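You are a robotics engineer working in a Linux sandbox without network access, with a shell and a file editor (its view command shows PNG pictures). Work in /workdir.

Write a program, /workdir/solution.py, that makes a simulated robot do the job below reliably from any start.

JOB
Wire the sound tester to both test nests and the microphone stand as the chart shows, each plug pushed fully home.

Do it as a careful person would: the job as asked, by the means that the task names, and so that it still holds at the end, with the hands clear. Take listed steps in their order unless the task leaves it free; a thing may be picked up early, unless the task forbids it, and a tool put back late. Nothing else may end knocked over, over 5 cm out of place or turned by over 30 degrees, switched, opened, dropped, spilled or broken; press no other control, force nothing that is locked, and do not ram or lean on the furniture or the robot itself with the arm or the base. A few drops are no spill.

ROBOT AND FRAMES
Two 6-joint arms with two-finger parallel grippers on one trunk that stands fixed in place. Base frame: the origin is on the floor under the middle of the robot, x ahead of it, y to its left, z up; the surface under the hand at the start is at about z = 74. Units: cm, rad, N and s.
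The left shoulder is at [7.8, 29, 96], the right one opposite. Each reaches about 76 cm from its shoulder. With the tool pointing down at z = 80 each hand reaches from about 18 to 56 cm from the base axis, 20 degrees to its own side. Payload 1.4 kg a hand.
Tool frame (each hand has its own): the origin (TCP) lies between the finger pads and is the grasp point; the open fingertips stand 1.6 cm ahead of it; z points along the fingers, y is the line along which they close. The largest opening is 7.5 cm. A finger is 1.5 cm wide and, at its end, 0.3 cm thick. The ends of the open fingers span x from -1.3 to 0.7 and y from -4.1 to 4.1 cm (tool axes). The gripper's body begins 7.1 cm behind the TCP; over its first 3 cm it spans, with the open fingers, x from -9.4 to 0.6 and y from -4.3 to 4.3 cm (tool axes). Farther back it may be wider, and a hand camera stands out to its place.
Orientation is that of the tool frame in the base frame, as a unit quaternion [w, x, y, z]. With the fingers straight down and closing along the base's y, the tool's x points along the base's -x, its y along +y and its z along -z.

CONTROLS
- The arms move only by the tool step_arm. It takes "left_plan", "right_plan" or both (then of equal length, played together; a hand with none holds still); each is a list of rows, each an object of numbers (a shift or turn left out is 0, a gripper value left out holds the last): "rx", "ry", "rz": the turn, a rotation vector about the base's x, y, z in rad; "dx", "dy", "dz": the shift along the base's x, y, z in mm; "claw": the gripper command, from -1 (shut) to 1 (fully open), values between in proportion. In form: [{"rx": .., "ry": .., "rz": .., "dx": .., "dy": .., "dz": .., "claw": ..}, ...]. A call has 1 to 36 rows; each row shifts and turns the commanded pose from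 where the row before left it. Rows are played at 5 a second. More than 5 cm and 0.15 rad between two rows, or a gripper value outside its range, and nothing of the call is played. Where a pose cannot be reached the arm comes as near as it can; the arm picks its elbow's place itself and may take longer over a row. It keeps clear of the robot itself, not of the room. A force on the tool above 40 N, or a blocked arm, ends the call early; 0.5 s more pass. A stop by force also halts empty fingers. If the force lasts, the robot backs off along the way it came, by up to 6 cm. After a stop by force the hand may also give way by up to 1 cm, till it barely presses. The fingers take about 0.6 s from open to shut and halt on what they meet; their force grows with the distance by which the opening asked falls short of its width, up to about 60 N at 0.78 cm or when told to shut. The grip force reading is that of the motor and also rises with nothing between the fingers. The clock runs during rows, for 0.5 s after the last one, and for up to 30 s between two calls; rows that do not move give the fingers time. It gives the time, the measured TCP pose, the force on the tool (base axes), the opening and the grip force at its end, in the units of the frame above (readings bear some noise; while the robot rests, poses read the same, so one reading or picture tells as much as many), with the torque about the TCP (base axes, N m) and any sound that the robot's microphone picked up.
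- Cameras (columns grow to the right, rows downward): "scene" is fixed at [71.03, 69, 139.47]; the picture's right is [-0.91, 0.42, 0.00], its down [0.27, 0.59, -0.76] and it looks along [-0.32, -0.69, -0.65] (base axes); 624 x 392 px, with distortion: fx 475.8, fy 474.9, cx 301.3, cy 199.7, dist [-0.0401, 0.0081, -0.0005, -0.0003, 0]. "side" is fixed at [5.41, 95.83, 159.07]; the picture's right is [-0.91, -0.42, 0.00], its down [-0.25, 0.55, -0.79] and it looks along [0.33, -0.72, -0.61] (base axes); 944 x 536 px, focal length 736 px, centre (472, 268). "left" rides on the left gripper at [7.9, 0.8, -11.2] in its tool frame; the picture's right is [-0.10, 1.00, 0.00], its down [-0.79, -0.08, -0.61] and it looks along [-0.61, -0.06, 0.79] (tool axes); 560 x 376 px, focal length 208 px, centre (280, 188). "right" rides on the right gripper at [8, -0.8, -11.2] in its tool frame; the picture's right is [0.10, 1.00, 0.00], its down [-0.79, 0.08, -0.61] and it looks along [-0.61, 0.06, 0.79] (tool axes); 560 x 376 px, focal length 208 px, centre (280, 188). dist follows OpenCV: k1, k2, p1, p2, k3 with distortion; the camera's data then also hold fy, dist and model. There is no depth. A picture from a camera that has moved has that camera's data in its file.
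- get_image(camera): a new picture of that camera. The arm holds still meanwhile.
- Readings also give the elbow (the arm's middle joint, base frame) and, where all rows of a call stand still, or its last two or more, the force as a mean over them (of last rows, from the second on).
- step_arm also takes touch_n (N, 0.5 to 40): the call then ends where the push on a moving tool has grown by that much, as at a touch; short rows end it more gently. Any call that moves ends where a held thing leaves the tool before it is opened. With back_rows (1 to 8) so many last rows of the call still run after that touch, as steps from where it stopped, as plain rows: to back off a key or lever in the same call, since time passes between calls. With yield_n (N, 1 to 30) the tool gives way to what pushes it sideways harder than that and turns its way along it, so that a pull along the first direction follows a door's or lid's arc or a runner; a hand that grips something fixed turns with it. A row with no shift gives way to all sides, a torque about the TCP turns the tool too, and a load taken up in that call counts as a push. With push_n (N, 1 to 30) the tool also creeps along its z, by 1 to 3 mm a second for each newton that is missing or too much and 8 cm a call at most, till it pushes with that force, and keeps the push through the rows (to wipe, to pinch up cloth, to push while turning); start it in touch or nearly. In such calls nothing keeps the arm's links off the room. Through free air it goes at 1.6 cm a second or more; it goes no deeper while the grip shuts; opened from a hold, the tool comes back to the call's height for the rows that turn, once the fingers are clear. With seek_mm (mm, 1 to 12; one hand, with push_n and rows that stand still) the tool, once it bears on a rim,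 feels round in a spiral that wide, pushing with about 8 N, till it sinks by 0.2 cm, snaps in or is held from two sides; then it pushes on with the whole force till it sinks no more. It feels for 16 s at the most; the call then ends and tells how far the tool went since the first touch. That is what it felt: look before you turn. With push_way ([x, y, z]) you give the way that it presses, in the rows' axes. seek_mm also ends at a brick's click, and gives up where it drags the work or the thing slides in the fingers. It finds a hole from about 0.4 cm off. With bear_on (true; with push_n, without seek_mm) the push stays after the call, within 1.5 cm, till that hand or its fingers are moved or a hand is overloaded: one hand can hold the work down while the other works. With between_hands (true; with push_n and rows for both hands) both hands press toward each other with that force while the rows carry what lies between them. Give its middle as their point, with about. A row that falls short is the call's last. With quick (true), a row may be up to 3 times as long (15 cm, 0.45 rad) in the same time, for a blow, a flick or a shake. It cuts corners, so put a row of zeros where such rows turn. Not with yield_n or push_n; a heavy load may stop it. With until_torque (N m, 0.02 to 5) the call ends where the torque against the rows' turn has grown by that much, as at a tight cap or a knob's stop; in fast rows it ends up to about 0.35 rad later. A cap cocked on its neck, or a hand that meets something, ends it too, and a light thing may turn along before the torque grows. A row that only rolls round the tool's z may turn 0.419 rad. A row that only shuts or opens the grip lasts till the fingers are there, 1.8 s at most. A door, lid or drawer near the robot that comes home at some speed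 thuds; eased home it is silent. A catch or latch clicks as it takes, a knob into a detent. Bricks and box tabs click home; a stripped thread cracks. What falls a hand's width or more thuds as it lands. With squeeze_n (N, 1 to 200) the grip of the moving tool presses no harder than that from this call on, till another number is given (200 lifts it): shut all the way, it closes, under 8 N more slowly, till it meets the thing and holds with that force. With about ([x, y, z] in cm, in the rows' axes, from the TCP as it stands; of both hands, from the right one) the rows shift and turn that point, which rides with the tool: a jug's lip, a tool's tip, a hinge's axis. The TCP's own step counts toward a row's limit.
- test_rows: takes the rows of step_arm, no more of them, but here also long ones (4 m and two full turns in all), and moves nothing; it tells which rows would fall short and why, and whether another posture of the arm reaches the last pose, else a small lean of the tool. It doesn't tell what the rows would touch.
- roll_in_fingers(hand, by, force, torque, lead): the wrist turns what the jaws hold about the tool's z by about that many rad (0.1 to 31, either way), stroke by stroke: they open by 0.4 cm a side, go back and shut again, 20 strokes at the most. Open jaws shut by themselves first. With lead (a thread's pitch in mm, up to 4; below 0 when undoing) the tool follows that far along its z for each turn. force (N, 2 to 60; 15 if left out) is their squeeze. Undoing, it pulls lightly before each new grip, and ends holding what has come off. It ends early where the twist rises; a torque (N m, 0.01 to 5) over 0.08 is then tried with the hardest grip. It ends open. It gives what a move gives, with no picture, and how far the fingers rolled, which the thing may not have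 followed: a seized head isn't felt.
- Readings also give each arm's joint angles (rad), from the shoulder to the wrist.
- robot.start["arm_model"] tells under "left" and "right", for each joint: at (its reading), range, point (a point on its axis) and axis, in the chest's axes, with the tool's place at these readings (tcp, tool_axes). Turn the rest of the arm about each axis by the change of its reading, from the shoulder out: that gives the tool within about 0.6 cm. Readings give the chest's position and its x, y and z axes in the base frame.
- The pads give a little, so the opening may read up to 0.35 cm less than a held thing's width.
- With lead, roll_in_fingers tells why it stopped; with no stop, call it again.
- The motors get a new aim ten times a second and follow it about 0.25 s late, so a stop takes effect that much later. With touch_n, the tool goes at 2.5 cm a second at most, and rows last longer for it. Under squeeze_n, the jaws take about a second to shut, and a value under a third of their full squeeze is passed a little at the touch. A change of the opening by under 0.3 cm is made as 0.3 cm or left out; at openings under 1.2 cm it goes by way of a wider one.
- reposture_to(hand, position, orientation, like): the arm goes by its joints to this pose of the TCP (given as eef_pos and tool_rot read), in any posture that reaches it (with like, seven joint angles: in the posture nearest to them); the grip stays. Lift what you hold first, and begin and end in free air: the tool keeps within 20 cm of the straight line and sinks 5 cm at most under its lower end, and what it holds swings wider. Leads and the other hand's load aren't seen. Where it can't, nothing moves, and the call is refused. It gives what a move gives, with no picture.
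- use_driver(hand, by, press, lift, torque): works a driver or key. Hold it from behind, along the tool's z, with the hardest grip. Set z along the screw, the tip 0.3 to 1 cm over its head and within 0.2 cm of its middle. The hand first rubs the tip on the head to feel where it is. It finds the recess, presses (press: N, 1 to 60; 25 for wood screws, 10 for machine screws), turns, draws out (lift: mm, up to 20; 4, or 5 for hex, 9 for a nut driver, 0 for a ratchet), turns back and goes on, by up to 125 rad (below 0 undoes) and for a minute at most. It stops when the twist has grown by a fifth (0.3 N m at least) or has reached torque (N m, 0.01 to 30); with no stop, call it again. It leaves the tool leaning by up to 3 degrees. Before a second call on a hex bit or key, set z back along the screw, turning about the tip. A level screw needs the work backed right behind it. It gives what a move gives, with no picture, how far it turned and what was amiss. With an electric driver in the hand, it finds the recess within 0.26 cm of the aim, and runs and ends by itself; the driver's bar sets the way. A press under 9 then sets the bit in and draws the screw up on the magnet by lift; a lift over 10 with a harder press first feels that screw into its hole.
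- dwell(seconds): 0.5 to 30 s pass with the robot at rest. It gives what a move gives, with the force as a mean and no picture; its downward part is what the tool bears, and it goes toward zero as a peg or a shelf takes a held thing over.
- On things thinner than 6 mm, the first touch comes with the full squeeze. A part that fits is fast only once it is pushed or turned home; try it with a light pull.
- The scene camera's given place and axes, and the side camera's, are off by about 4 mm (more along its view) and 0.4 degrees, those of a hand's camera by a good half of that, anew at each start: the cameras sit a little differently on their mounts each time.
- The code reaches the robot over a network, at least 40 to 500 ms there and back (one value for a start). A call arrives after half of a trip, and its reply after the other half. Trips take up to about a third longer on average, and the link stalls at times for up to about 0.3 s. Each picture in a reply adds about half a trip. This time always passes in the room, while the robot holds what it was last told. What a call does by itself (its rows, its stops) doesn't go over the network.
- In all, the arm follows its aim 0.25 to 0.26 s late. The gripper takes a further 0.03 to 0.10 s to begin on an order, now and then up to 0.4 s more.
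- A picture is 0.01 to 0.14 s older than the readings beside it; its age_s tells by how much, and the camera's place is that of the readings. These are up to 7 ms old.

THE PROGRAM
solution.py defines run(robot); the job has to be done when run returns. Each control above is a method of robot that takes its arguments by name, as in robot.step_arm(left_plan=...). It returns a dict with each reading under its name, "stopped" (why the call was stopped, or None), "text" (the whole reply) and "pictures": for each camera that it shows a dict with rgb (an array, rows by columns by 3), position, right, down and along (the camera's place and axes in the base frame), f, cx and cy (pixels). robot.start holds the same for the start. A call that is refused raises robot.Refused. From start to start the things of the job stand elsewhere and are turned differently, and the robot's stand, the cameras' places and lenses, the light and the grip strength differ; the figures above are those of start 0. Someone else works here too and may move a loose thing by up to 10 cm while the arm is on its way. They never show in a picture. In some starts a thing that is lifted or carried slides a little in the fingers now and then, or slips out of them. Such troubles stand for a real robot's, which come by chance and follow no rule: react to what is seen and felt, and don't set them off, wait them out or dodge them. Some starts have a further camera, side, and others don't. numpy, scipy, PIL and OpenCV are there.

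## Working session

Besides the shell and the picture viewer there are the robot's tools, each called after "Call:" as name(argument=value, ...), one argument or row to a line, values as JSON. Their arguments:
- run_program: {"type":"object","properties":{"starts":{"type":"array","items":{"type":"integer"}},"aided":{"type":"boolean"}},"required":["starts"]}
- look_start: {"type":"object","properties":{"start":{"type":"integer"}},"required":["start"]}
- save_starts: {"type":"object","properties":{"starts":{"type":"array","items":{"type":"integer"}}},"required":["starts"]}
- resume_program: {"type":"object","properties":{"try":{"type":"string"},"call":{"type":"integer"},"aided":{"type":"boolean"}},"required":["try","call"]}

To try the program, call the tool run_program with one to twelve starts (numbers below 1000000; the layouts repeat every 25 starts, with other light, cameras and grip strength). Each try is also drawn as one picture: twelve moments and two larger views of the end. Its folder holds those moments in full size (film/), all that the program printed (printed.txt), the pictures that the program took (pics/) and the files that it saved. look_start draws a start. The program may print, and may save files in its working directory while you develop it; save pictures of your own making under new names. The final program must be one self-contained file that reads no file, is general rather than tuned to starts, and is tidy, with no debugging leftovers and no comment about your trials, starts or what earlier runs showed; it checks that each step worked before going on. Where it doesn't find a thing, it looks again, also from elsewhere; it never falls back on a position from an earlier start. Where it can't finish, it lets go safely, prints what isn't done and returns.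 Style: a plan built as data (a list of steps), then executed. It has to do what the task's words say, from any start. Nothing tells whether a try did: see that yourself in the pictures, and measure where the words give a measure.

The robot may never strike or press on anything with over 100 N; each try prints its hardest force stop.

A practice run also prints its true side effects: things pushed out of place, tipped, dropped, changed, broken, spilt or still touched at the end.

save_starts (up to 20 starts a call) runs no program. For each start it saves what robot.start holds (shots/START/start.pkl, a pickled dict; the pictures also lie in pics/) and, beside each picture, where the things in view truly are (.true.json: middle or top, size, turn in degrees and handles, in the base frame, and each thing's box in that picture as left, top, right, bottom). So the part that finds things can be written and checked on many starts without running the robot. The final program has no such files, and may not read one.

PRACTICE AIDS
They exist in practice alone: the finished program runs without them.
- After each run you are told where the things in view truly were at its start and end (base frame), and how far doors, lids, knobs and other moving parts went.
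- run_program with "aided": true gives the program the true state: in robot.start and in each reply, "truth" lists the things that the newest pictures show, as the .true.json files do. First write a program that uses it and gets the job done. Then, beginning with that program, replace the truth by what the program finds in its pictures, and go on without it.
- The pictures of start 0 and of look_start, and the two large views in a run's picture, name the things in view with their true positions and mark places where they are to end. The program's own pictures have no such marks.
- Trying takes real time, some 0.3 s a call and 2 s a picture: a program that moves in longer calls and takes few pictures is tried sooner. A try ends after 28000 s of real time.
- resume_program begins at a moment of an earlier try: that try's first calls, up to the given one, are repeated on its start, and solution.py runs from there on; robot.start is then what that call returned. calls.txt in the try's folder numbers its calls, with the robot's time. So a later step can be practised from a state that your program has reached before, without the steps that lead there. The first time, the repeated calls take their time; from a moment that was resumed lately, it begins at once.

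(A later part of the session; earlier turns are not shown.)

```bash
cd /workdir && ls && wc -l src/* && cat mk.sh && cat src/58_insertion.py
```

```text
__pycache__
a1.py
a10.py
a11.py
a12.py
a13.py
a14.py
a15.py
a16.py
a17.py
a18.py
a19.py
a2.py
a20.py
a21.py
a22.py
a23.py
a24.py
a25.py
a26.py
a27.py
a28.py
a29.py
a3.py
a30.py
a31.py
a32.py
a33.py
a34.py
a4.py
a5.py
a6.py
a7.py
a8.py
a9.py
att.py
blk.py
cam.py
dev.py
exp
ins.py
kin.py
mk.sh
mont.py
pics
pk.py
rolls.py
runs
shots
solution.py
src
src_011
src_013
src_015
src_016
start0
tmp
v.py
   46 src/10_base.py
   91 src/20_view.py
  202 src/30_station.py
  209 src/35_plugs.py
   98 src/37_leads.py
  176 src/40_arm.py
  120 src/50_motion.py
   63 src/55_grips.py
  237 src/58_insertion.py
  343 src/60_job.py
 1585 total
#!/bin/bash
# mk.sh [d]  -> solution.py (d: with the logging lines)
cd /workdir
if [ -n "$1" ]; then cat src/*.py exp/dbg.py > solution.py; else cat src/*.py | grep -v '#D$' > solution.py; fi
python3 -m py_compile solution.py && wc -l solution.py


# ---------------------------------------------------------------- plugging in

SLANT = np.radians(30)  # of a plug in the fingers: when it is upright, the hand and its camera then clear the bench
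LEAST_SLANT = np.radians(25.5)
FINGER_BACK = np.array([-1.9, 0, 0.07])  # a point on the fingers' sloping back edge
OFF_FINGER_BACK = np.array([-0.749, 0, 0.663])
EDGE_PITCH = {"red": 0.38, "white": 0.3, "yellow": 0.05}  # of the hand, at which a slanted pin still clears the bench


class Socket:
    """An arm's work at a socket.

    Offsets are those of the held pin's tip from the socket: ahead in the arm's plane, aside, and up."""

    SHIFTS = np.arange(-1.0, 1.2, 0.025)
    AIMS = np.arange(-1.2, 1.21, 0.025)

    def __init__(self, rig, arm, name):
        self.rig, self.arm, self.colour, self.place = rig, arm, SOCKETS[name][2], socket_place(name)
        self.bearing, self.edge = arm.bearing(self.place), self.place + [FRONT, 0, 0]
        self.axes = np.array([heading(self.bearing), heading(self.bearing + np.pi / 2), UP])
        self.home = -PIN_LENGTH[self.colour] * UP
        self.picked = arm.held or self.slanted(0.9 * UP, SLANT)
        self.expect(self.picked)

    def slanted(self, middle, slant):
        way = np.array([np.cos(slant), 0, np.sin(slant)])
        return Plug(self.colour, middle + way * BODY_LENGTH / 2, way)

    def expect(self, held):
        """Take this as the plug's pose in the tool's frame."""
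        self.held = self.expected = held
        self.shift, self.corners = 0.0, []
        self.R = tool_axes(self.bearing, np.pi / 2 - max(-held.dip, LEAST_SLANT))

    def pose(self, offset, R=None):
        R = self.R if R is None else R
        return self.place + np.asarray(offset) @ self.axes - R @ self.held.tip, R

    def offset(self, pose=None):
        p, R = pose or self.arm.pose
        return self.axes @ (p + R @ self.held.tip - self.place)

    def over_edge(self, height):
        """The pose with the backs of the fingers so high over the front edge of the socket's box."""
        for_reach = np.interp(np.linalg.norm(self.arm.from_shoulder(self.place)), (49, 56), (0.05, 0.26))
        R = tool_axes(0, max(EDGE_PITCH[self.colour], for_reach))
        return self.edge - R @ (FINGER_BACK + height * UP), R

    def in_reach(self):
        return self.arm.reaches(self.pose((0, 0, 1))) and self.arm.reaches(self.over_edge(3))

    def in_front(self, ahead, aside):
        return self.place + [ahead, aside, 5], tool_axes(self.bearing / 2, 0.35)

    def true_pose(self, force=0.0):
        """A new view, and the tool's pose as it shows it, else as the joints do."""
        view = self.rig.look(self.arm, loaded=force > 0)
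        self.arm.check_hold()
        return view, self.arm.pose_in(view) if view.quality > 0.58 else (self.arm.pose[0] + UP * 0.025 * force, self.arm.pose[1])

    def look(self, force=0.0):
        """The offset, after allowing for how far the plug has slid along in the fingers."""
        view, pose = self.true_pose(force)
        if not force:
            self.corners = self.corners[-1:] + [nose_corners(view, self.arm.mount, self.expected, self.SHIFTS)]
            evidence = np.min(self.corners, 0) * np.where(np.abs(self.SHIFTS - self.shift) < 0.15, 1.0, 0.7)
            if evidence.max() > 12:
                self.shift = self.SHIFTS[evidence.argmax()]
                self.held = replace(self.expected, nose=self.expected.at(self.shift))
        log('      F%2d q%.2f' % (force, view.quality), 'seen', self.offset(pose), check_held(self, view))  #D
        return self.offset(pose)

    def tilt_on_edge(self, aside):
        """Tilt the plug in a light hold: the box's edge lifts its rear till the fingers land on the edge too.

        The hand comes from so far aside, which draws a loop of the cable from under the fingers."""
        self.rig.move(self.arm, self.in_front(-14, aside), *[self.in_front(-9, aside / 5)] * bool(aside),
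                      self.over_edge(3.4), speed=2.5)
        self.true_pose()
        in_hand(self.rig, self.arm, self.held, 'before', self.edge, aside)  #D
        self.rig.move(self.arm, self.over_edge(2.5), speed=1, within=0.12)
        self.rig.grip(self.arm, 0, squeeze=3)
        for heights, forces in ((np.linspace(2.2, -0.2, 13), np.linspace(0, 4, 13)), ([-0.2] * 3, [5, 6.5, 8])):
            poses = [self.over_edge(height) for height in heights]
            self.rig.press(self.arm, poses, forces, FINGER_BACK, poses[0][1] @ unit(UP + 0.2 * OFF_FINGER_BACK))
            p, R = self.true_pose(forces[-1])[1]
            edge = (self.edge - p) @ R
            gap = (edge - FINGER_BACK) @ OFF_FINGER_BACK
            (x, _, z), extra = self.picked.middle, PLUG_RADIUS[self.colour] - 0.6
            slant = max(0.373 + 0.117 * z - 0.158 * edge[2] - 0.3 * extra - 0.3 * max(gap - 0.2, 0), -self.held.dip)
            in_hand(self.rig, self.arm, self.slanted(np.array([x, 0, 0.2 + 0.63 * z - extra]), slant), 'pressed', self.edge, gap)  #D
            if gap < 0.2 and slant > LEAST_SLANT:
                break
        self.rig.grip(self.arm, 0)
        self.expect(self.slanted(np.array([x, 0, 0.2 + 0.63 * z - extra]), slant))
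        self.arm.held = self.held
        self.rig.move(self.arm, self.over_edge(3.5), speed=1, free=False)
        return slant > LEAST_SLANT

    def approach(self, sides):
        """Give the plug its slant, and bring it upright over the socket."""
        if -self.held.dip > LEAST_SLANT + 0.02:
            self.rig.move(self.arm, self.in_front(-14, 0), speed=2.5)
        elif not any(map(self.tilt_on_edge, sides)):
            raise Setback("the plug won't tilt in the fingers")
        self.rig.move(self.arm, self.pose((-6, 0, 4)), speed=2.5)
        self.look()
        in_hand(self.rig, self.arm, self.expected, 'after')  #D
        self.rig.move(self.arm, self.pose((0, 0, 1.6)), speed=1.5)
        self.look()
        if (self.held.nose - FINGER[0]) @ self.held.way < 0.05:
            raise Setback("the plug is held too near its nose")

    def line_up(self, ahead):
        """Bring the tip just over the socket. Sideways it is moved by the wrist, as the first joint has play."""
        aside = self.offset()[1]
        self.rig.move(self.arm, self.pose((ahead, aside if abs(aside) < 0.4 else 0, 0.9)), speed=1)
        for _ in range(4):
            aside = self.look()[1]
            if abs(aside) < 0.06:
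                break
            _, R, J = self.arm.truly(self.arm.q)
            twists = np.c_[np.r_[-aside * self.axes[1], 0, 0, 0], np.r_[np.cross(R @ self.held.tip, UP), UP]]
            for_shift, for_turn = np.linalg.solve(J, twists)[0]
            self.R = turn(UP * np.clip(-for_shift / for_turn, -0.04, 0.04)) @ self.R
            self.rig.move(self.arm, self.pose((ahead, 0, self.offset()[2] - 0.1)))
        self.rig.move(self.arm, self.pose((ahead, self.offset()[1], 0.25)), speed=0.5)

    def push(self, offset, forces, rock=0.0):
        """Press at this offset with these forces in turn, then rock the plug about its tip by so many rad."""
        lean = 0.35 * np.clip((forces[-1] - 12) / 16, 0, 1)
        tilts = [np.array([min(rock, 0.03) * np.sin(3 * angle), rock * np.sin(angle), 0]) @ self.axes
                 for angle in np.arange(1, 12 * (rock > 0)) * np.pi / 6]
        poses = [self.pose(offset, turn(tilt) @ self.R) for tilt in [0 * UP] * len(forces) + tilts + [0 * UP]]
        try:
            self.rig.press(self.arm, poses, np.pad(forces, (0, len(tilts) + 1), "edge"), self.held.tip,
                           unit(lean * self.axes[0] - UP))
        except Stopped as stop:
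            print(stop)

    def find_hole(self):
        """Set the tip down at the likeliest places in turn till it sinks in; gives the offset there."""
        belief = np.exp(-0.5 * (self.AIMS / 0.18) ** 2) + 0.1 * np.exp(-0.5 * (self.AIMS / 0.45) ** 2)
        for _ in range(14):
            ahead = self.AIMS[ndimage.gaussian_filter1d(belief, 4).argmax()]
            self.line_up(ahead)
            offset = self.offset() * [0, 1, 0] + [ahead, 0, -0.2]
            log('     peck %.2f from' % ahead, self.offset())  #D
            self.push(offset, [0, 2, 4, 6])
            seen = self.look(6)
            if 0.1 < -seen[2] < 0.35:
                self.push(offset + [0, 0, -0.2], [8, 10], 0.025)
                seen = self.look(10)
            if -seen[2] >= 0.35:
                return np.r_[seen[0], self.offset()[1], seen[2]]
            belief = belief * (1 - 0.9 * np.exp(-((self.AIMS - seen[0]) / 0.16) ** 4 - (seen[1] / 0.16) ** 2))
            self.push(self.offset() * [1, 1, 0], [3, 0])
            self.rig.move(self.arm, self.pose(self.offset() * [1, 1, 0] + [0, 0, 1.3]), speed=0.7, free=False)
        raise Setback("the pin doesn't find the hole")

    def bear(self, offset, force, rock):
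        """Push the plug down the hole at this offset, or pull it up; gives how far it went."""
        ahead, _, height = self.offset()
        self.push([(ahead + offset[0]) / 2, offset[1], height - 0.15 * np.sign(force)], [0.9 * force, force], rock)
        log('      push %d' % force, self.offset(), (self.axes @ SPY.last[self.arm.name + '_force']).round())  #D
        return abs(height - self.offset()[2])

    def ease(self, offset, force):
        self.push(np.r_[offset[:2], self.offset()[2] + 0.015 * force], [0.6 * force, 0.3 * force, 0])

    def push_home(self, offset):
        """Push harder and harder till the plug snaps in, then rock it onto its seat."""
        force = 9
        for _ in range(20):
            sunk = self.bear(offset, force, np.interp(force, (12, 15, 21), (0, 0.035, 0.09)))
            if self.rig.snapped or force > 29:
                break
            force += 3 * (sunk < 0.3)
        log('     snapped', self.rig.snapped, force)  #D
        if self.rig.snapped:
            force = np.clip(force, 18, 21)
            for share in (0.85, 1):
                self.bear(offset, share * force, 0.045)
        self.ease(offset, force)

    def draw_out(self):
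        """Pull harder and harder till the plug comes up with the hand; False if it stays."""
        start = self.offset()
        for force in range(6, 34, 3):
            self.bear(start, -force, np.interp(force, (15, 21), (0, 0.06)))
            if self.offset()[2] > start[2] + 0.04 * force + 0.7:
                self.rig.move(self.arm, self.pose((0, 0, 3)), speed=1, free=False)
                return self.arm.holds()
        self.ease(start, -force)
        return False

    def take_standing(self):
        """Take hold of the plug that stands in the socket."""
        self.expect(self.slanted(0.9 * UP, SLANT))
        for offset in ([-5, 0, 2], [-2.5, 0, 0.5]):
            self.rig.move(self.arm, self.pose(self.home + offset), speed=2, within=0.2)
            self.rig.look(self.arm)
        self.rig.move(self.arm, self.pose(self.home + [0, 0, 0.1]), speed=0.7, within=0.2)
        self.rig.take_hold(self.arm, self.held)

    def leave(self):
        self.rig.let_go(self.arm)
        self.rig.move(self.arm, self.pose(self.offset() + [-5, 0, 2]), speed=1.5, free=False)

    def plug_in(self, sides):
        """Bring the held plug into the socket; False if it sticks there without having snapped in."""
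        self.approach(sides)
        self.rig.snapped = False
        self.push_home(self.find_hole())
        if not self.rig.snapped:
            if self.draw_out():
                raise Setback("the plug doesn't snap in")
            self.leave()
            self.take_standing()
            self.push_home(self.offset())
        return self.rig.snapped

    def unplug(self):
        self.take_standing()
        if not self.draw_out():
            self.leave()
            self.take_standing()
            self.push_home(self.offset())
            self.leave()
            raise Setback("the plug doesn't come out")

    def retreat(self):
        self.leave()
        self.rig.move(self.arm, self.pose((-14, 0, 8), tool_axes(self.bearing, 0.5)))
```

```bash
cd /workdir && cat src/60_job.py
```

```text
# ---------------------------------------------------------------- the job

LOOKOUTS = [(-19, 14, 21), (-19, -20, 21), (-14, -3, 17), (-24, -3, 18), (-16, 28, 19), (-16, -35, 19)]


class Job(Rig):
    def __init__(self, robot):
        super().__init__(robot)
        self.leads = [Lead(sockets) for sockets in CHART]
        self.views = []  # of the bench as it is now
        self.busy = None  # the arm that is down among the leads
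        self.refuge = None  # where the plug that it holds can be laid down
        self.checked = set()  # the leads that were seen in their sockets after the last handling
        self.fixed_cameras = [name for name in robot.start["pictures"] if name not in HANDS]

    # ------------------------------------------------------------ getting about

    def travel(self, arm, p, R, opening=OPEN):
        """Take a hand to a pose over the top of everything, after clearing the other out of its way."""
        other = self.arms[arm.side > 0]
        if arm.side * (min(p[1], arm.pose[0][1], key=lambda y: arm.side * y) - other.pose[0][1]) < 30:
            self.park(other)
        now, axes = arm.pose
        floor = ground_height(now) + 14
        self.move(arm, *[(now + UP * (floor - now[2]), axes)] * int(now[2] < floor - 2),
                  *[(p + UP * (14 - p[2]), R)] * int(p[2] < 12), (p, R), opening=opening)

    def park(self, arm):
        p = arm.from_base(np.array([24.0, arm.side * 38, BENCH + 24]))
        now, axes = arm.pose
        if np.linalg.norm(now - p) > 3:
            self.move(arm, (now + UP * max(14 - now[2], 0), axes), (p, tool_axes(arm.errors[9] + arm.side * 0.3, 0)))

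    def arms_near(self, point):
        return sorted(self.arms, key=lambda arm: abs(wrap(arm.bearing(point) - arm.errors[9])))

    def look_from(self, place, pitches=(-0.1, 0.1, 0.3), arm=None):
        p = np.array(place, float)
        arm = arm or self.arms_near(p)[0]
        poses = [(p, tool_axes(0, pitch)) for pitch in pitches]
        self.travel(arm, *next((pose for pose in poses if arm.reaches(pose)), poses[-1]))
        return self.look(arm)

    # ------------------------------------------------------------ finding things

    def locate_station(self):
        pictures = self.robot.start["pictures"]
        for arm in self.arms:
            arm.fit_mount(pictures[arm.name])
        for reach in (None, 24, 36):
            if reach:
                for arm in self.arms:
                    self.move(arm, (np.array([reach, arm.side * (60 - reach), BENCH + 24]), tool_axes(0, 0.2)))
                pictures = {name: self.picture(name) for name in pictures}
            views = [View(pictures[name]) for name in self.fixed_cameras]
            views += [arm.own_view(pictures[arm.name]) for arm in self.arms]
            base = next((base for base in map(find_station, views) if base is not None), None)
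            if base is not None:
                self.views = []
                for arm in self.arms:
                    arm.errors[6:] = base
                    self.views.append(arm.own_view(pictures[arm.name]))
                    arm.locate(self.views[-1])
                self.follow_leads([plug for view in self.views for plug in find_plugs(view)])
                return True
        return False

    def calibrate(self, arm):
        """Learn the arm's errors from a view of the station with the hand held as for plugging."""
        y = (arm.from_base(np.array([45.0, arm.side * 18, 0]))[1] - 3 + arm.side * 14) / 2
        self.travel(arm, np.array([-9, y, 16.0]), tool_axes(0, 1.0), opening=7.5)
        arm.fit_mount(self.picture(arm.name))
        return self.look(arm).quality > 0.58 or self.look_from((-14, y, 17), (0.5,), arm).quality > 0.58

    def follow_leads(self, plugs, colours=()):
        """Update the leads of each colour that is seen in full, and of these colours anyway; gives the former."""
        whole = set()
        for colour in PLUG_RADIUS:
            leads = [lead for lead in self.leads if lead.colour == colour]
            shares = share_out(leads, distinct(plug for plug in plugs if plug.colour == colour)[:6])
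            if all(plug and plug.score > SURE for share in shares for plug in share):
                whole.add(colour)
            if colour in whole or colour in colours:
                for lead, share in zip(leads, shares):
                    lead.loose = [new or old and replace(old, score=0.0) for old, new in zip(lead.loose, share)]
        return whole

    def survey(self, *wanted):
        """Look over the bench, from more and more places, till the loose ends of the wanted leads are found."""
        colours, plugs, self.views = {lead.colour for lead in wanted}, [], []
        for place in sorted(LOOKOUTS[:2], key=lambda place: abs(place[1] - wanted[0].place[1])) + LOOKOUTS[2:]:
            self.views.append(self.look_from(place))
            plugs += find_plugs(self.views[-1])
            if colours <= self.follow_leads(plugs):
                break
        else:
            self.follow_leads(plugs, colours)
        log('  survey', len(self.views), [round(v.quality, 2) for v in self.views], check_leads(self))  #D

    def inspect(self, lead, end):
        """Look at a lying plug from both sides, as a stiff cable may hold its rear up."""
        plug = lead.loose[end]
        above = np.r_[plug.middle[:2], 12.0]
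        arm = self.arms_near(above)[0]
        places = [np.minimum(above + [2, 0, 0] + aside * plug.aside, [-13, 99, 99]) for aside in (-10, 10)]
        places.sort(key=lambda place: np.linalg.norm(place - arm.pose[0]))
        views = [self.look_from(place, arm=arm) for place in places]
        sightings = [sighting(view, plug) for view in views]
        if all(sightings):
            lead.loose[end] = in_depth(views, sightings)
        self.views += views
        log('   inspect', [round(v.quality, 2) for v in views], [bool(s) for s in sightings], check_plug(lead.loose[end]))  #D

    def check_seated(self, lead):
        """Look at the sockets of a lead, and count an end as loose again if its socket is empty from two sides."""
        if lead in self.checked or not lead.seated:
            return
        empty = list(lead.seated)
        for aside in (0, 5):
            if empty:
                view = self.look_from((-12, lead.place[1] - aside * np.sign(lead.place[1]), 13), (0.65,))
                log('  final', lead.sockets, '#%d %.2f' % (SPY.pic, view.quality), [round(hole_contrast(view, s), 2) for s in empty])  #D
                empty = [socket for socket in empty if view.quality > 0.58 and hole_contrast(view, socket) > 0.42]
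        for socket in empty:
            lead.seated.remove(socket)
            lead.stuck.discard(socket)
            lead.loose.append(None)
        self.checked.add(lead)

    # ------------------------------------------------------------ handling plugs

    @property
    def seated(self):
        return [socket for lead in self.leads for socket in lead.seated]

    def begin_handling(self, arm, p, R):
        self.park(self.arms[arm.side > 0])
        self.travel(arm, p, R)
        self.busy, self.checked = arm, set()

    def touch_down(self, arm, p, R, opening):
        """Feel for the bench with the fingertips, then rise to the pose if that is higher."""
        low = p - max(p[2] + (FINGER[:2] @ R[2]).min() - 0.1, 0) * UP
        self.move(arm, (p + 1.3 * UP, R), speed=2, within=0.15, opening=opening)
        self.press(arm, [(low + height * UP, R) for height in (0.9, 0.6, 0.3, 0.0, -0.25)], [0, 0, 0, 1, 3])
        log('    contact', arm.pose[0] - low, SPY.last[arm.name + '_force'], 'rise %.2f open %.2f' % (p[2] - low[2], arm.opening))  #D
        if np.linalg.norm(arm.pose[0] - p) > 0.9:
            raise Setback("the fingers can't get down to the plug")
        if p[2] > arm.pose[0][2] + 0.35:
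            self.move(arm, (p - 0.1 * UP, R), speed=0.3, free=False)
        else:
            self.press(arm, [arm.pose], [1])

    def pick(self, arm, grip, lead, end):
        """Take an end of a lead from where it lies, and lift it."""
        p, R = grip.pose(lead.loose[end])
        self.begin_handling(arm, p + 5 * UP, R)
        plug = sighting(self.look(arm), lead.loose[end])
        if not plug or not grip.fits(arm, plug, self.seated, 0.01):
            raise Setback("the plug isn't where it was")
        lead.loose[end] = plug
        log('    above', check_plug(plug), 'crowd %.2f' % crowding(self.views, plug))  #D
        room = 1.1 if crowding(self.views, plug) < 0.08 else 0.4
        self.touch_down(arm, *grip.pose(plug), 2 * PLUG_RADIUS[plug.colour] + room)
        self.take_hold(arm, in_fingers(plug, *arm.pose))
        p, R = arm.pose
        self.move(arm, (p + 7 * UP, R), speed=1.5)
        arm.check_hold()

    def put_down(self, arm, spot):
        """Lay the held plug on a spot, and rise."""
        x, y, _ = -spot.way * np.sign(arm.held.way[0])
        R = tool_axes(np.arctan2(y, x), 0)
        p = spot.middle - R @ arm.held.middle
        p[2] = max(FINGER[0, 2], arm.held.tip[2] + 0.3, arm.held.at(-4)[2] + 0.3) + 0.2
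        self.move(arm, (p + 5 * UP, R), (p + UP, R), speed=2)
        self.press(arm, [(p + height * UP, R) for height in (0.5, 0.0)], [0, 0])
        self.let_go(arm)
        self.move(arm, (p + 7 * UP, R), speed=2, free=False)

    def arms_for(self, socket):
        """The arms that can work at a socket, the nearer first."""
        near, far = self.arms_near(socket_place(socket))
        work = Socket(self, far, socket)
        return [near, far] if abs(wrap(work.bearing - far.errors[9])) < 0.68 and work.in_reach() else [near]

    def spot_for(self, lead, plug, arm, pin_ahead, next_arm):
        """Where an arm can lay down a plug so that the next can take it from straight above; None if nowhere."""
        return next((spot for spot in free_spots(self.views, lead, plug)[:2000]
                     if Grip(0, pin_ahead).fits(arm, spot, self.seated)
                     and Grip(0).fits(next_arm, spot, self.seated, 0.25)), None)

    def ways_to_fetch(self, lead, socket):
        """The ways to take up a loose end of the lead for the socket, the best first."""
        arms, side = self.arms_for(socket), np.sign(socket_place(socket)[1] - lead.place[1])

        def cost(way):
            earlier = [old for old in lead.tried if np.linalg.norm(old.place - way.place) < 1.5]
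            return (6 * max(crowding(self.views, lead.loose[way.end]), 0.1) - 0.03 * side * way.place[1]
                    + abs(way.grip.pitch + 0.05) + 0.4 * (way.arm is not arms[0]) + 2 * (not way.onward)
                    + way.grip.pin_ahead + sum(1 + 4 * ((old.arm, old.grip) == (way.arm, way.grip)) for old in earlier))

        return sorted((Fetch(end, arm, grip, plug.middle, arm in arms and not grip.pin_ahead and grip.pitch < 0.4)
                       for (end, plug), arm, grip in itertools.product(enumerate(lead.loose), self.arms, GRIPS)
                       if plug and plug.score > 0 and grip.fits(arm, plug, self.seated, 0.1)), key=cost)

    def advance(self, lead):
        """Get one more end of the lead home, or at least to a better place; False if none can be taken up."""
        self.survey(lead)
        y = np.mean([plug.middle[1] for plug in lead.loose if plug] or lead.place[1])
        socket = min(set(lead.sockets) - set(lead.seated), key=lambda name: abs(socket_place(name)[1] - y))
        log('== %s t=%.0f' % (socket, SPY.time), 'crowd', np.array([crowding(self.views, p) for p in lead.loose if p]))  #D
        for way in self.ways_to_fetch(lead, socket)[:8]:
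            spot = self.spot_for(lead, lead.loose[way.end], way.arm, way.grip.pin_ahead, self.arms_for(socket)[0])
            if way.onward or spot:
                break
        else:
            return False
        lead.tried.append(way)
        self.inspect(lead, way.end)
        log('   roll' if way.onward else '   relocate', way.arm.name, '%.1f' % way.grip.pitch, way.grip.pin_ahead, check_plug(lead.loose[way.end]), *(['->', spot.nose, spot.way] if spot and not way.onward else []))  #D
        self.refuge = spot or lead.loose[way.end]
        self.pick(way.arm, way.grip, lead, way.end)
        lead.loose[way.end] = self.refuge
        if way.onward and way.arm.held.middle[2] < 1.5:
            work = Socket(self, way.arm, socket)
            if not work.plug_in(lead.sides(socket, y)):
                lead.stuck.add(socket)
            lead.seated.append(socket)
            del lead.loose[way.end]
            way.arm.held = None
            work.retreat()
        else:
            self.put_down(way.arm, self.refuge)
        return True

    def lay_out_anew(self, lead):
        """Unplug a lead whose other end is out of sight or reach, hoist it clear, and lay it on the open bench."""
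        socket = lead.seated[0]
        arm = self.arms_for(socket)[0]
        y = np.clip(arm.from_base(np.array([30.0, arm.side * 18, 0]))[1], -20, 14)
        radius = PLUG_RADIUS[lead.colour]
        self.refuge = Plug(lead.colour, np.array([-24, y + arm.side * 12, radius]), heading(np.pi - arm.side * 0.8), 1.0)
        log('== unplug', socket)  #D
        self.begin_handling(arm, socket_place(socket) + [-14, 0, 9], tool_axes(0, 0.5))
        Socket(self, arm, socket).unplug()
        lead.seated, lead.stuck, lead.loose = [], set(), [self.refuge, None]
        hanging = tool_axes(0, 0.9)
        self.move(arm, (socket_place(socket) + [-6, 0, 36], hanging), (np.array([-22, y - arm.side * 8, 40]), hanging), speed=2)
        self.put_down(arm, self.refuge)

    def recover(self):
        """Lay down what a hand still holds, rise, and bring each command back in step with its arm."""
        def rise():
            p, R = arm.pose
            self.move(arm, (p + UP * max(ground_height(p, 4.0) + 8 - p[2], 0), R), speed=1, free=False)

        def lay_down():
            if arm.holds():
                rise()
                self.move(arm, (np.r_[min(arm.pose[0][0], -12), arm.pose[0][1], 11], arm.pose[1]), speed=2)
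                self.put_down(arm, self.refuge)

        for arm in self.arms:
            for action in [lay_down, partial(self.let_go, arm), rise] * (arm is self.busy) + [partial(self.settle, arm)]:
                try:
                    action()
                except (Setback, self.robot.Refused) as trouble:
                    print(f"{arm.name} arm: {trouble}")

    def attempt(self, action, lead):
        """Do something to a lead, and recover from a setback in it; False if there was no way to begin."""
        self.busy = None
        try:
            return action(lead)
        except Setback as trouble:
            print(f"{lead.colour} lead: {trouble}")
            log('   SETBACK', trouble)  #D
            self.recover()
            return True

    def persist(self, lead, tries):
        for _ in range(tries):
            if not lead.loose or not self.attempt(self.advance, lead):
                break

    def join(self, lead, anew):
        """Bring both ends of a lead home; with anew, lay it out afresh if its second end can't be brought there."""
        self.check_seated(lead)
        self.persist(lead, 3 if lead.seated else 7)
        if anew and lead.loose and lead.seated:
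            self.attempt(self.lay_out_anew, lead)
            self.persist(lead, 7)
        return not lead.loose and not lead.stuck

    def find_leads(self):
        self.survey(*self.leads)
        return True

    def clear(self, arm):
        self.park(arm)
        return arm.held is None


# ---------------------------------------------------------------- the plan

@dataclass
class Step:
    what: str
    action: partial  # tells whether it has worked
    vital: bool = False


def make_plan(job):
    """The later rounds over the leads check each of them, and make up for what is missing."""
    return [
        Step("find the tester", partial(job.locate_station), vital=True),
        *[Step(f"calibrate the {arm.name} arm", partial(job.calibrate, arm)) for arm in job.arms],
        Step("find the leads", partial(job.find_leads)),
        *[Step("join {} to {}".format(*lead.sockets), partial(job.join, lead, anew))
          for anew in (False, True, True, False) for lead in job.leads],
        *[Step(f"take the {arm.name} hand clear", partial(job.clear, arm)) for arm in job.arms],
    ]


def run(robot):
    robot = spy(robot)  #D
    job, done = Job(robot), {}
    for step in make_plan(job):
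        try:
            done[step.what] = step.action()
        except (Setback, robot.Refused) as trouble:
            print(f"{step.what}: {trouble}")
            log('   SETBACK', step.what, trouble)  #D
            done[step.what] = False
            job.recover()
        if step.vital and not done[step.what]:
            break
    missing = [what for what, worked in done.items() if not worked]
    print("Not done: " + "; ".join(missing) if missing else "All leads are plugged in.")
    finish(job)  #D
```

```bash
cd /workdir && cat src/10_base.py src/20_view.py src/30_station.py
```

```text
import itertools
from dataclasses import dataclass, replace
from functools import partial

import cv2
import numpy as np
from scipy import ndimage
from scipy.spatial.transform import Rotation

HANDS = ("left", "right")
UP = np.array([0.0, 0.0, 1.0])


class Setback(Exception):
    """A step didn't work and has to be tried afresh."""


class Stopped(Setback):
    """A move ended before its last row."""


def turn(vector):
    return cv2.Rodrigues(np.asarray(vector, float))[0]


def turn_between(start, end):
    return Rotation.from_matrix(end @ start.T).as_rotvec()


def unit(v):
    return v / np.maximum(np.linalg.norm(v, axis=-1, keepdims=True), 1e-9)


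def wrap(angle):
    return (angle + np.pi) % (2 * np.pi) - np.pi


def heading(angle):
    return np.array([np.cos(angle), np.sin(angle), 0.0])


def tool_axes(yaw, pitch):
    """Fingers down, leant forward by pitch, then turned about the vertical by yaw."""
    return turn([0, 0, yaw]) @ turn([0, -pitch, 0]) @ np.diag([-1.0, 1.0, -1.0])


# ---------------------------------------------------------------- pictures

class View:
    """A picture with its camera; the columns of R are right, down and along."""

    def __init__(self, data):
        self.p = np.array(data["position"], float)
        self.R = Rotation.from_matrix(np.array([data["right"], data["down"], data["along"]]).T).as_matrix()
        self.K = np.array([[data["f"], 0, data["cx"] - 0.5], [0, data.get("fy", data["f"]), data["cy"] - 0.5],
                           [0, 0, 1.0]])
        self.dist = np.array(data.get("dist", np.zeros(5)), float)
        self.rgb = np.asarray(data["rgb"], np.float32)
        self.lab = cv2.cvtColor(self.rgb / 255, cv2.COLOR_RGB2Lab)
        self.free = np.ones(self.rgb.shape[:2], np.float32)
        self.maps, self.quality = {}, 0.0

    def project(self, points, p=None, R=None):
        local = (points - (self.p if p is None else p)) @ (self.R if R is None else R)
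        depth = np.maximum(local[..., 2], 1e-3)
        x, y = np.clip(local[..., 0] / depth, -3, 3), np.clip(local[..., 1] / depth, -3, 3)
        k1, k2, p1, p2, k3 = self.dist
        r = np.minimum(x * x + y * y, 1.0)
        gain = 1 + r * (k1 + r * (k2 + r * k3))
        x, y = x * gain + 2 * p1 * x * y + p2 * (r + 2 * x * x), y * gain + p1 * (r + 2 * y * y) + 2 * p2 * x * y
        return np.stack([x * self.K[0, 0] + self.K[0, 2], y * self.K[1, 1] + self.K[1, 2]], -1)

    def rays(self, pixels):
        flat = cv2.undistortPoints(np.reshape(pixels, (-1, 1, 2)).astype(float), self.K, self.dist)[:, 0]
        return unit(np.c_[flat, np.ones(len(flat))] @ self.R.T).reshape(np.shape(pixels)[:-1] + (3,))

    def sees(self, points):
        return sample(self.free, self.project(points)) > 0.99


def sample(image, pixels):
    """Interpolated values at pixels of any shape; zero outside the image."""
    flat = np.reshape(pixels, (-1, 2)).astype(np.float32)
    padded = np.pad(flat, ((0, 1024 - len(flat) % 1024), (0, 0))).reshape(-1, 1024, 2)
    values = cv2.remap(image, padded, None, cv2.INTER_LINEAR)
    return values.reshape((-1,) + image.shape[2:])[:len(flat)].reshape(np.shape(pixels)[:-1] + image.shape[2:])


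def across(view, points, tangents):
    """Pixels of points on edges, and the edges' normals in the picture."""
    pixels = view.project(points)
    along = unit(view.project(points + 0.05 * tangents) - pixels)
    return pixels, np.stack([along[:, 1], -along[:, 0]], -1)


def find_edges(view, pixels, normals, reach, contrast=None, spread=1.5):
    """Offset along each normal to the likeliest edge, and a weight for it.

    contrast is the expected direction of the colour step, or zero where it is unknown."""
    steps = np.arange(-reach - 1, reach + 1.01, 0.5)
    side = np.stack([-normals[:, 1], normals[:, 0]], -1)
    places = pixels[:, None] + steps[None, :, None] * normals[:, None]
    profile = np.mean([sample(view.lab, places + t * side[:, None]) for t in np.linspace(-spread, spread, 5)], 0)
    slope = ndimage.gaussian_filter1d(profile, 1.4, axis=1, order=1, mode="nearest") * 2
    strength = np.linalg.norm(slope, axis=2)
    if contrast is not None:
        strength = np.where(contrast.any(1)[:, None], np.einsum("nsc,nc->ns", slope, contrast), strength)
    peak = np.zeros(strength.shape, bool)
    peak[:, 2:-2] = (strength[:, 2:-2] >= strength[:, 1:-3]) & (strength[:, 2:-2] > strength[:, 3:-1])
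    merit = np.where(peak, np.sqrt(np.maximum(strength, 0)) * np.exp(-0.7 * (steps / reach) ** 2), 0)
    best, rows = np.clip(merit.argmax(1), 1, len(steps) - 2), np.arange(len(pixels))
    a, b, c = (strength[rows, best + i] for i in (-1, 0, 1))
    offset = steps[best] + np.clip(0.25 * (a - c) / np.minimum(a - 2 * b + c, -1e-6), -0.5, 0.5)
    clear = (sample(view.free, places[:, [0, -1]]) > 0.99).all(1)
    return offset, np.clip((b - 1.0) / 4.0, 0, 1) * (merit.max(1) > 0) * clear


def fit_edges(place, start, prior, information, pixels, normals, weights, scale):
    """Robust least squares for the parameters with which place() puts its pixels on the found edges."""
    x = start.copy()
    for _ in range(5):
        now = place(x)
        error = ((now - pixels) * normals).sum(1)
        jacobian = np.stack([((place(x + d) - now) * normals).sum(1) for d in 1e-4 * np.eye(len(x))], 1) / 1e-4
        w = weights / (1 + (error / scale) ** 2) ** 2
        normal = (jacobian.T * w) @ jacobian + information
        x = x - np.linalg.solve(normal, (jacobian.T * w) @ error + information @ (x - prior))
    return x, normal, ((place(x) - pixels) * normals).sum(1)


def tint(rgb):
    """Colour apart from brightness, and a little of the brightness."""
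    total = rgb.sum(-1) + 40
    return np.stack([(rgb[..., 0] - rgb[..., 1]) / total, (rgb[..., 2] - (rgb[..., 0] + rgb[..., 1]) / 2) / total,
                     0.1 * np.log(total)], -1).astype(np.float32)


# ---------------------------------------------------------------- the station

# Build of the station in cm. Origin: on the bench under the tester's middle socket.
BODIES = {  # lowest corner, highest corner, colour
    "nest 1": ((-3.0, 15.8, 0.1), (16.0, 28.2, 4.2), (55, 95, 160)),
    "tester": ((-3.0, -12.0, 0.1), (19.4, 12.0, 4.8), (180, 185, 182)),
    "nest 2": ((-3.0, -28.2, 0.1), (16.0, -15.8, 4.2), (215, 120, 40)),
    "stand": ((-3.0, -37.1, 0.1), (11.9, -31.3, 4.2), (55, 55, 60)),
}
SPEAKERS = [((6.3, y - 5.3, 4.2), (15.3, y + 5.3, 9.0)) for y in (22.0, -22.0)]
SOCKETS = {  # body, place along the row, colour
    "nest 1 AUDIO": ("nest 1", 24.6, "white"), "nest 1 POWER": ("nest 1", 19.4, "red"),
    "tester POWER 1": ("tester", 9.0, "red"), "tester AUDIO 1": ("tester", 4.5, "white"),
    "tester AUDIO 2": ("tester", 0.0, "white"), "tester POWER 2": ("tester", -4.5, "red"),
    "tester MIC": ("tester", -9.0, "yellow"), "nest 2 POWER": ("nest 2", -19.4, "red"),
    "nest 2 AUDIO": ("nest 2", -24.6, "white"), "stand MIC": ("stand", -34.2, "yellow"),
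}
FRONT, RING_RADIUS, BEVEL = -3.0, 1.12, 0.28
BENCH = 74.0  # about, above the floor
PAINT = {"red": (190, 55, 55), "white": (225, 225, 222), "yellow": (220, 185, 50), "bench": (40, 85, 72)}


def socket_place(name):
    body, y, _ = SOCKETS[name]
    return np.array([0.0, y, BODIES[body][1][2]])


def ground_height(points, margin=0.0, seated=()):
    """Height of what stands under points: the bench, the station's bodies, or the plugs in the seated sockets."""
    height = np.zeros(np.shape(points)[:-1])
    plugs = [(socket_place(name) - [0.7, 1.5, 0], socket_place(name) + [0.7, 1.5, 5.0]) for name in seated]
    for low, high, *_ in list(BODIES.values()) + SPEAKERS + plugs:
        over = ((points[..., :2] > np.subtract(low[:2], margin)) & (points[..., :2] < np.add(high[:2], margin))).all(-1)
        height = np.maximum(height, over * high[2])
    return height


def cast(origin, rays):
    """Distance to, and colour of, what each ray meets on the bare station; NaN colour where unknown."""
    rays = np.where(np.abs(rays) < 1e-9, 1e-9, rays)
    distance = np.where(rays[..., 2] < 0, -origin[2] / rays[..., 2], 1e3)
    spot = origin + rays * distance[..., None]
    on_bench = (np.abs(spot[..., 0] + 6) < 26) & (np.abs(spot[..., 1] + 3) < 37)
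    colour = np.where(on_bench[..., None], PAINT["bench"], np.nan)
    for low, high, paint in list(BODIES.values()) + [(*s, (np.nan,) * 3) for s in SPEAKERS]:
        a, b = (low - origin) / rays, (high - origin) / rays
        enter = np.minimum(a, b)
        near = enter.max(-1)
        hit = (near < np.maximum(a, b).min(-1)) & (near > 0) & (near < distance)
        distance = np.where(hit, near, distance)
        colour[hit] = np.where(enter[hit].argmax(-1) == 2, 1.0, 0.7)[:, None] * paint
    spot = origin + rays * distance[..., None]
    for name, (_, _, paint) in SOCKETS.items():
        colour[np.linalg.norm(spot - socket_place(name), axis=-1) < RING_RADIUS] = PAINT[paint]
    return distance, colour


def station_edges(eye):
    """Points along the bodies' rounded edges and the sockets' rings, their tangents, and how far each is trusted."""
    points, tangents, outward = [], [], []
    for low, high, _ in BODIES.values():
        core = np.array([low, high]) + [[BEVEL], [-BEVEL]]
        for axis, count in enumerate((18, 24, 9)):
            u, v = (axis + 1) % 3, (axis + 2) % 3
            for i, j, t in np.ndindex(2, 2, count):
                point, out = np.zeros((2, 3))
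                point[[axis, u, v]] = np.interp(t, (-1, count), core[:, axis]), core[i, u], core[j, v]
                out[[u, v]] = 2 * i - 1, 2 * j - 1
                points.append(point)
                tangents.append(np.eye(3)[axis])
                outward.append(out / np.sqrt(2))
    grazing = unit(np.cross(tangents, np.array(points) - eye))
    lean = (grazing * outward).sum(1, keepdims=True)
    outline = np.abs(lean) > 0.707
    keep = outline[:, 0] | (np.array(outward)[:, 2] > 0)
    trust = list(np.where(outline[:, 0], 0.5, 0.2)[keep])
    points = list((points + BEVEL * np.where(outline, grazing * np.sign(lean), outward))[keep])
    tangents = list(np.array(tangents)[keep])
    for name in SOCKETS:
        for angle in np.arange(20) * np.pi / 10:
            points.append(socket_place(name) + RING_RADIUS * heading(angle))
            tangents.append(heading(angle + np.pi / 2))
            trust.append(1.0)
    return np.array(points), np.array(tangents), np.array(trust)


def visible_edges(view):
    """The station's edges in sight, with the colour step that each should show."""
    points, tangents, trust = station_edges(view.p)
    rays = points - view.p
    keep = view.sees(points) & (cast(view.p, unit(rays))[0] > np.linalg.norm(rays, axis=1) - 1.0)
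    points, tangents, trust = points[keep], tangents[keep], trust[keep]
    if len(points) < 20:
        return None
    pixels, normals = across(view, points, tangents)
    sides = np.stack([cast(view.p, view.rays(pixels + s * normals))[1] for s in (-1.0, 1.0)])
    lab = cv2.cvtColor(np.nan_to_num(sides).astype(np.float32) / 255, cv2.COLOR_RGB2Lab)
    step = lab[1] - lab[0]
    telling = ~np.isnan(sides).any((0, 2)) & (np.linalg.norm(step[:, 1:], axis=1) + 0.5 * abs(step[:, 0]) > 20)
    return points, tangents, trust, unit(step) * telling[:, None]


def aim_by_colour(view, reach):
    """Turn the camera so that the station's painted areas fall where the picture has them."""
    size = np.array(view.free.shape[::-1]) // 2
    margin = reach // 2
    grid = np.stack(np.meshgrid(*(np.arange(-margin, n + margin) * 2 + 0.5 for n in size)), -1)
    model = tint(cast(view.p, view.rays(grid))[1])
    known = (~np.isnan(model[..., 0])).astype(np.float32)
    free = (cv2.resize(view.free, size, interpolation=cv2.INTER_AREA) > 0.99).astype(np.float32)
    seen = tint(cv2.resize(view.rgb, size, interpolation=cv2.INTER_AREA))
    best = (-np.inf, None)
    for roll in np.arange(-2, 3) * reach * 0.0015:
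        spin = cv2.getRotationMatrix2D(tuple(view.K[:2, 2] / 2 + margin), np.degrees(roll), 1)
        a, mask = (cv2.warpAffine(m, spin, known.shape[::-1]) for m in (np.nan_to_num(model), known))
        score = masked_match(a, mask, seen, free)
        row, column = np.unravel_index(score.argmax(), score.shape)
        if score.max() > best[0]:
            best = (score.max(), np.array([-(row - margin) * 2 / view.K[0, 0], (column - margin) * 2 / view.K[0, 0], roll]))
    view.R = view.R @ turn(best[1])
    return best[0]


def masked_match(large, large_mask, small, small_mask):
    """Normalised correlation of two masked colour images at each place of the small one in the large."""
    def slide(a, b):
        return cv2.matchTemplate(np.float32(a), np.float32(b), cv2.TM_CCORR)
    count = np.maximum(slide(large_mask, small_mask), 1)
    cross = spread_a = spread_b = 0
    for c in range(3):
        a, b = large[..., c] * large_mask, small[..., c] * small_mask
        sum_a, sum_b = slide(a, small_mask), slide(large_mask, b)
        cross = cross + slide(a, b) - sum_a * sum_b / count
        spread_a = spread_a + slide(a * large[..., c], small_mask) - sum_a ** 2 / count
        spread_b = spread_b + slide(large_mask, b * small[..., c]) - sum_b ** 2 / count
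    return cross / np.sqrt(np.maximum(spread_a, 1) * np.maximum(spread_b, 1))


def register(view, pivot, covariance, reaches, by_colour=False):
    """Fit the camera's pose to the station's edges.

    Gives the share of edges found, the change (a shift, and a turn about pivot) and its covariance."""
    p0, R0 = view.p, view.R
    if by_colour:
        aim_by_colour(view, 40)
    first_turn = turn_between(R0, view.R)
    x = np.r_[p0 - pivot - turn(first_turn) @ (p0 - pivot), first_turn]

    def pose(x):
        change = turn(x[3:])
        return pivot + x[:3] + change @ (p0 - pivot), change @ R0

    for reach in reaches:
        edges = visible_edges(view)
        if edges is None:
            return 0.0, x, covariance
        points, tangents, trust, contrast = edges
        pixels, normals = across(view, points, tangents)
        offset, weights = find_edges(view, pixels, normals, reach, contrast)
        x, normal, error = fit_edges(lambda x: view.project(points, *pose(x)), x, np.zeros(6), np.linalg.inv(covariance),
                                     pixels + offset[:, None] * normals, normals, weights * trust,
                                     0.35 * reach + 0.3)
        view.p, view.R = pose(x)
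    return np.mean((np.abs(error) < 1.0) & (weights > 0)), x, np.linalg.inv(normal)


def find_station(view):
    """Move a view from the base frame into the station's; gives the base's place and heading there, or None."""
    def grid(xs, ys):
        return np.stack(np.broadcast_arrays(xs[:, None], ys[None], 4.4), -1)

    area, around = grid(np.arange(5, 95, 0.5), np.arange(-80, 80, 0.5)), grid(np.arange(-20, 20, 0.5), np.arange(-44, 44, 0.5))
    area = area + UP * BENCH
    seen, free = tint(sample(view.rgb, view.project(area))), np.float32(view.sees(area))

    def match(angle, eye):
        spots, eye = around @ turn(UP * angle), eye @ turn(UP * angle)
        model = tint(cast(eye, unit(spots - eye))[1])
        known = np.float32(~np.isnan(model[..., 0]) & (np.abs(spots[..., 0] - 2) < 13))
        score = masked_match(seen, free, np.nan_to_num(model), known)
        score *= (cv2.matchTemplate(free, known, cv2.TM_CCORR).clip(0) / known.sum()) ** 0.3
        return score.max(), angle, area[np.unravel_index(score.argmax(), score.shape)] - around[0, 0]

    p, R, fits = view.p, view.R, []
    rough = max((match(angle, UP * 1000) for angle in (-0.25, 0, 0.25)), key=lambda guess: guess[0])[2]
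    guesses = sorted((match(angle, p - rough) for angle in np.radians(np.arange(-24, 25, 3))), key=lambda guess: -guess[0])
    for (_, angle, origin), by_colour in itertools.product(guesses[:3], (False, True)):
        view.p, view.R = (p - origin) @ turn(UP * angle), turn(-UP * angle) @ R
        doubt = np.diag([1.5, 1.5, 0.8, 0.03, 0.03, 0.06]) ** 2
        fits.append((register(view, np.zeros(3), doubt, (8, 5, 3, 2, 2), by_colour)[0], view.p, view.R))
    view.quality, view.p, view.R = max(fits, key=lambda fit: fit[0])
    base = view.R @ R.T
    angle = np.arctan2(base[1, 0], base[0, 0])
    return np.r_[turn(UP * angle) @ (view.p @ base - p), angle] if view.quality > 0.65 else None


def hole_contrast(view, socket):
    """How much darker than its ring the middle of a socket is: about 1 if it is empty, 0 if a plug covers it."""
    middles = socket_place(socket) + [(x, y, 0) for x, y in itertools.product(np.linspace(-0.2, 0.2, 5), repeat=2)]
    rings = middles[:, None] + 0.65 * np.array([heading(angle) for angle in np.arange(12) * np.pi / 6])
    ring, middle = (np.log(sample(view.rgb, view.project(points))[..., 0] + 15) for points in (rings, middles))
    return float((np.sort(ring)[:, 1] - middle).max() * view.sees(middles).all())
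```

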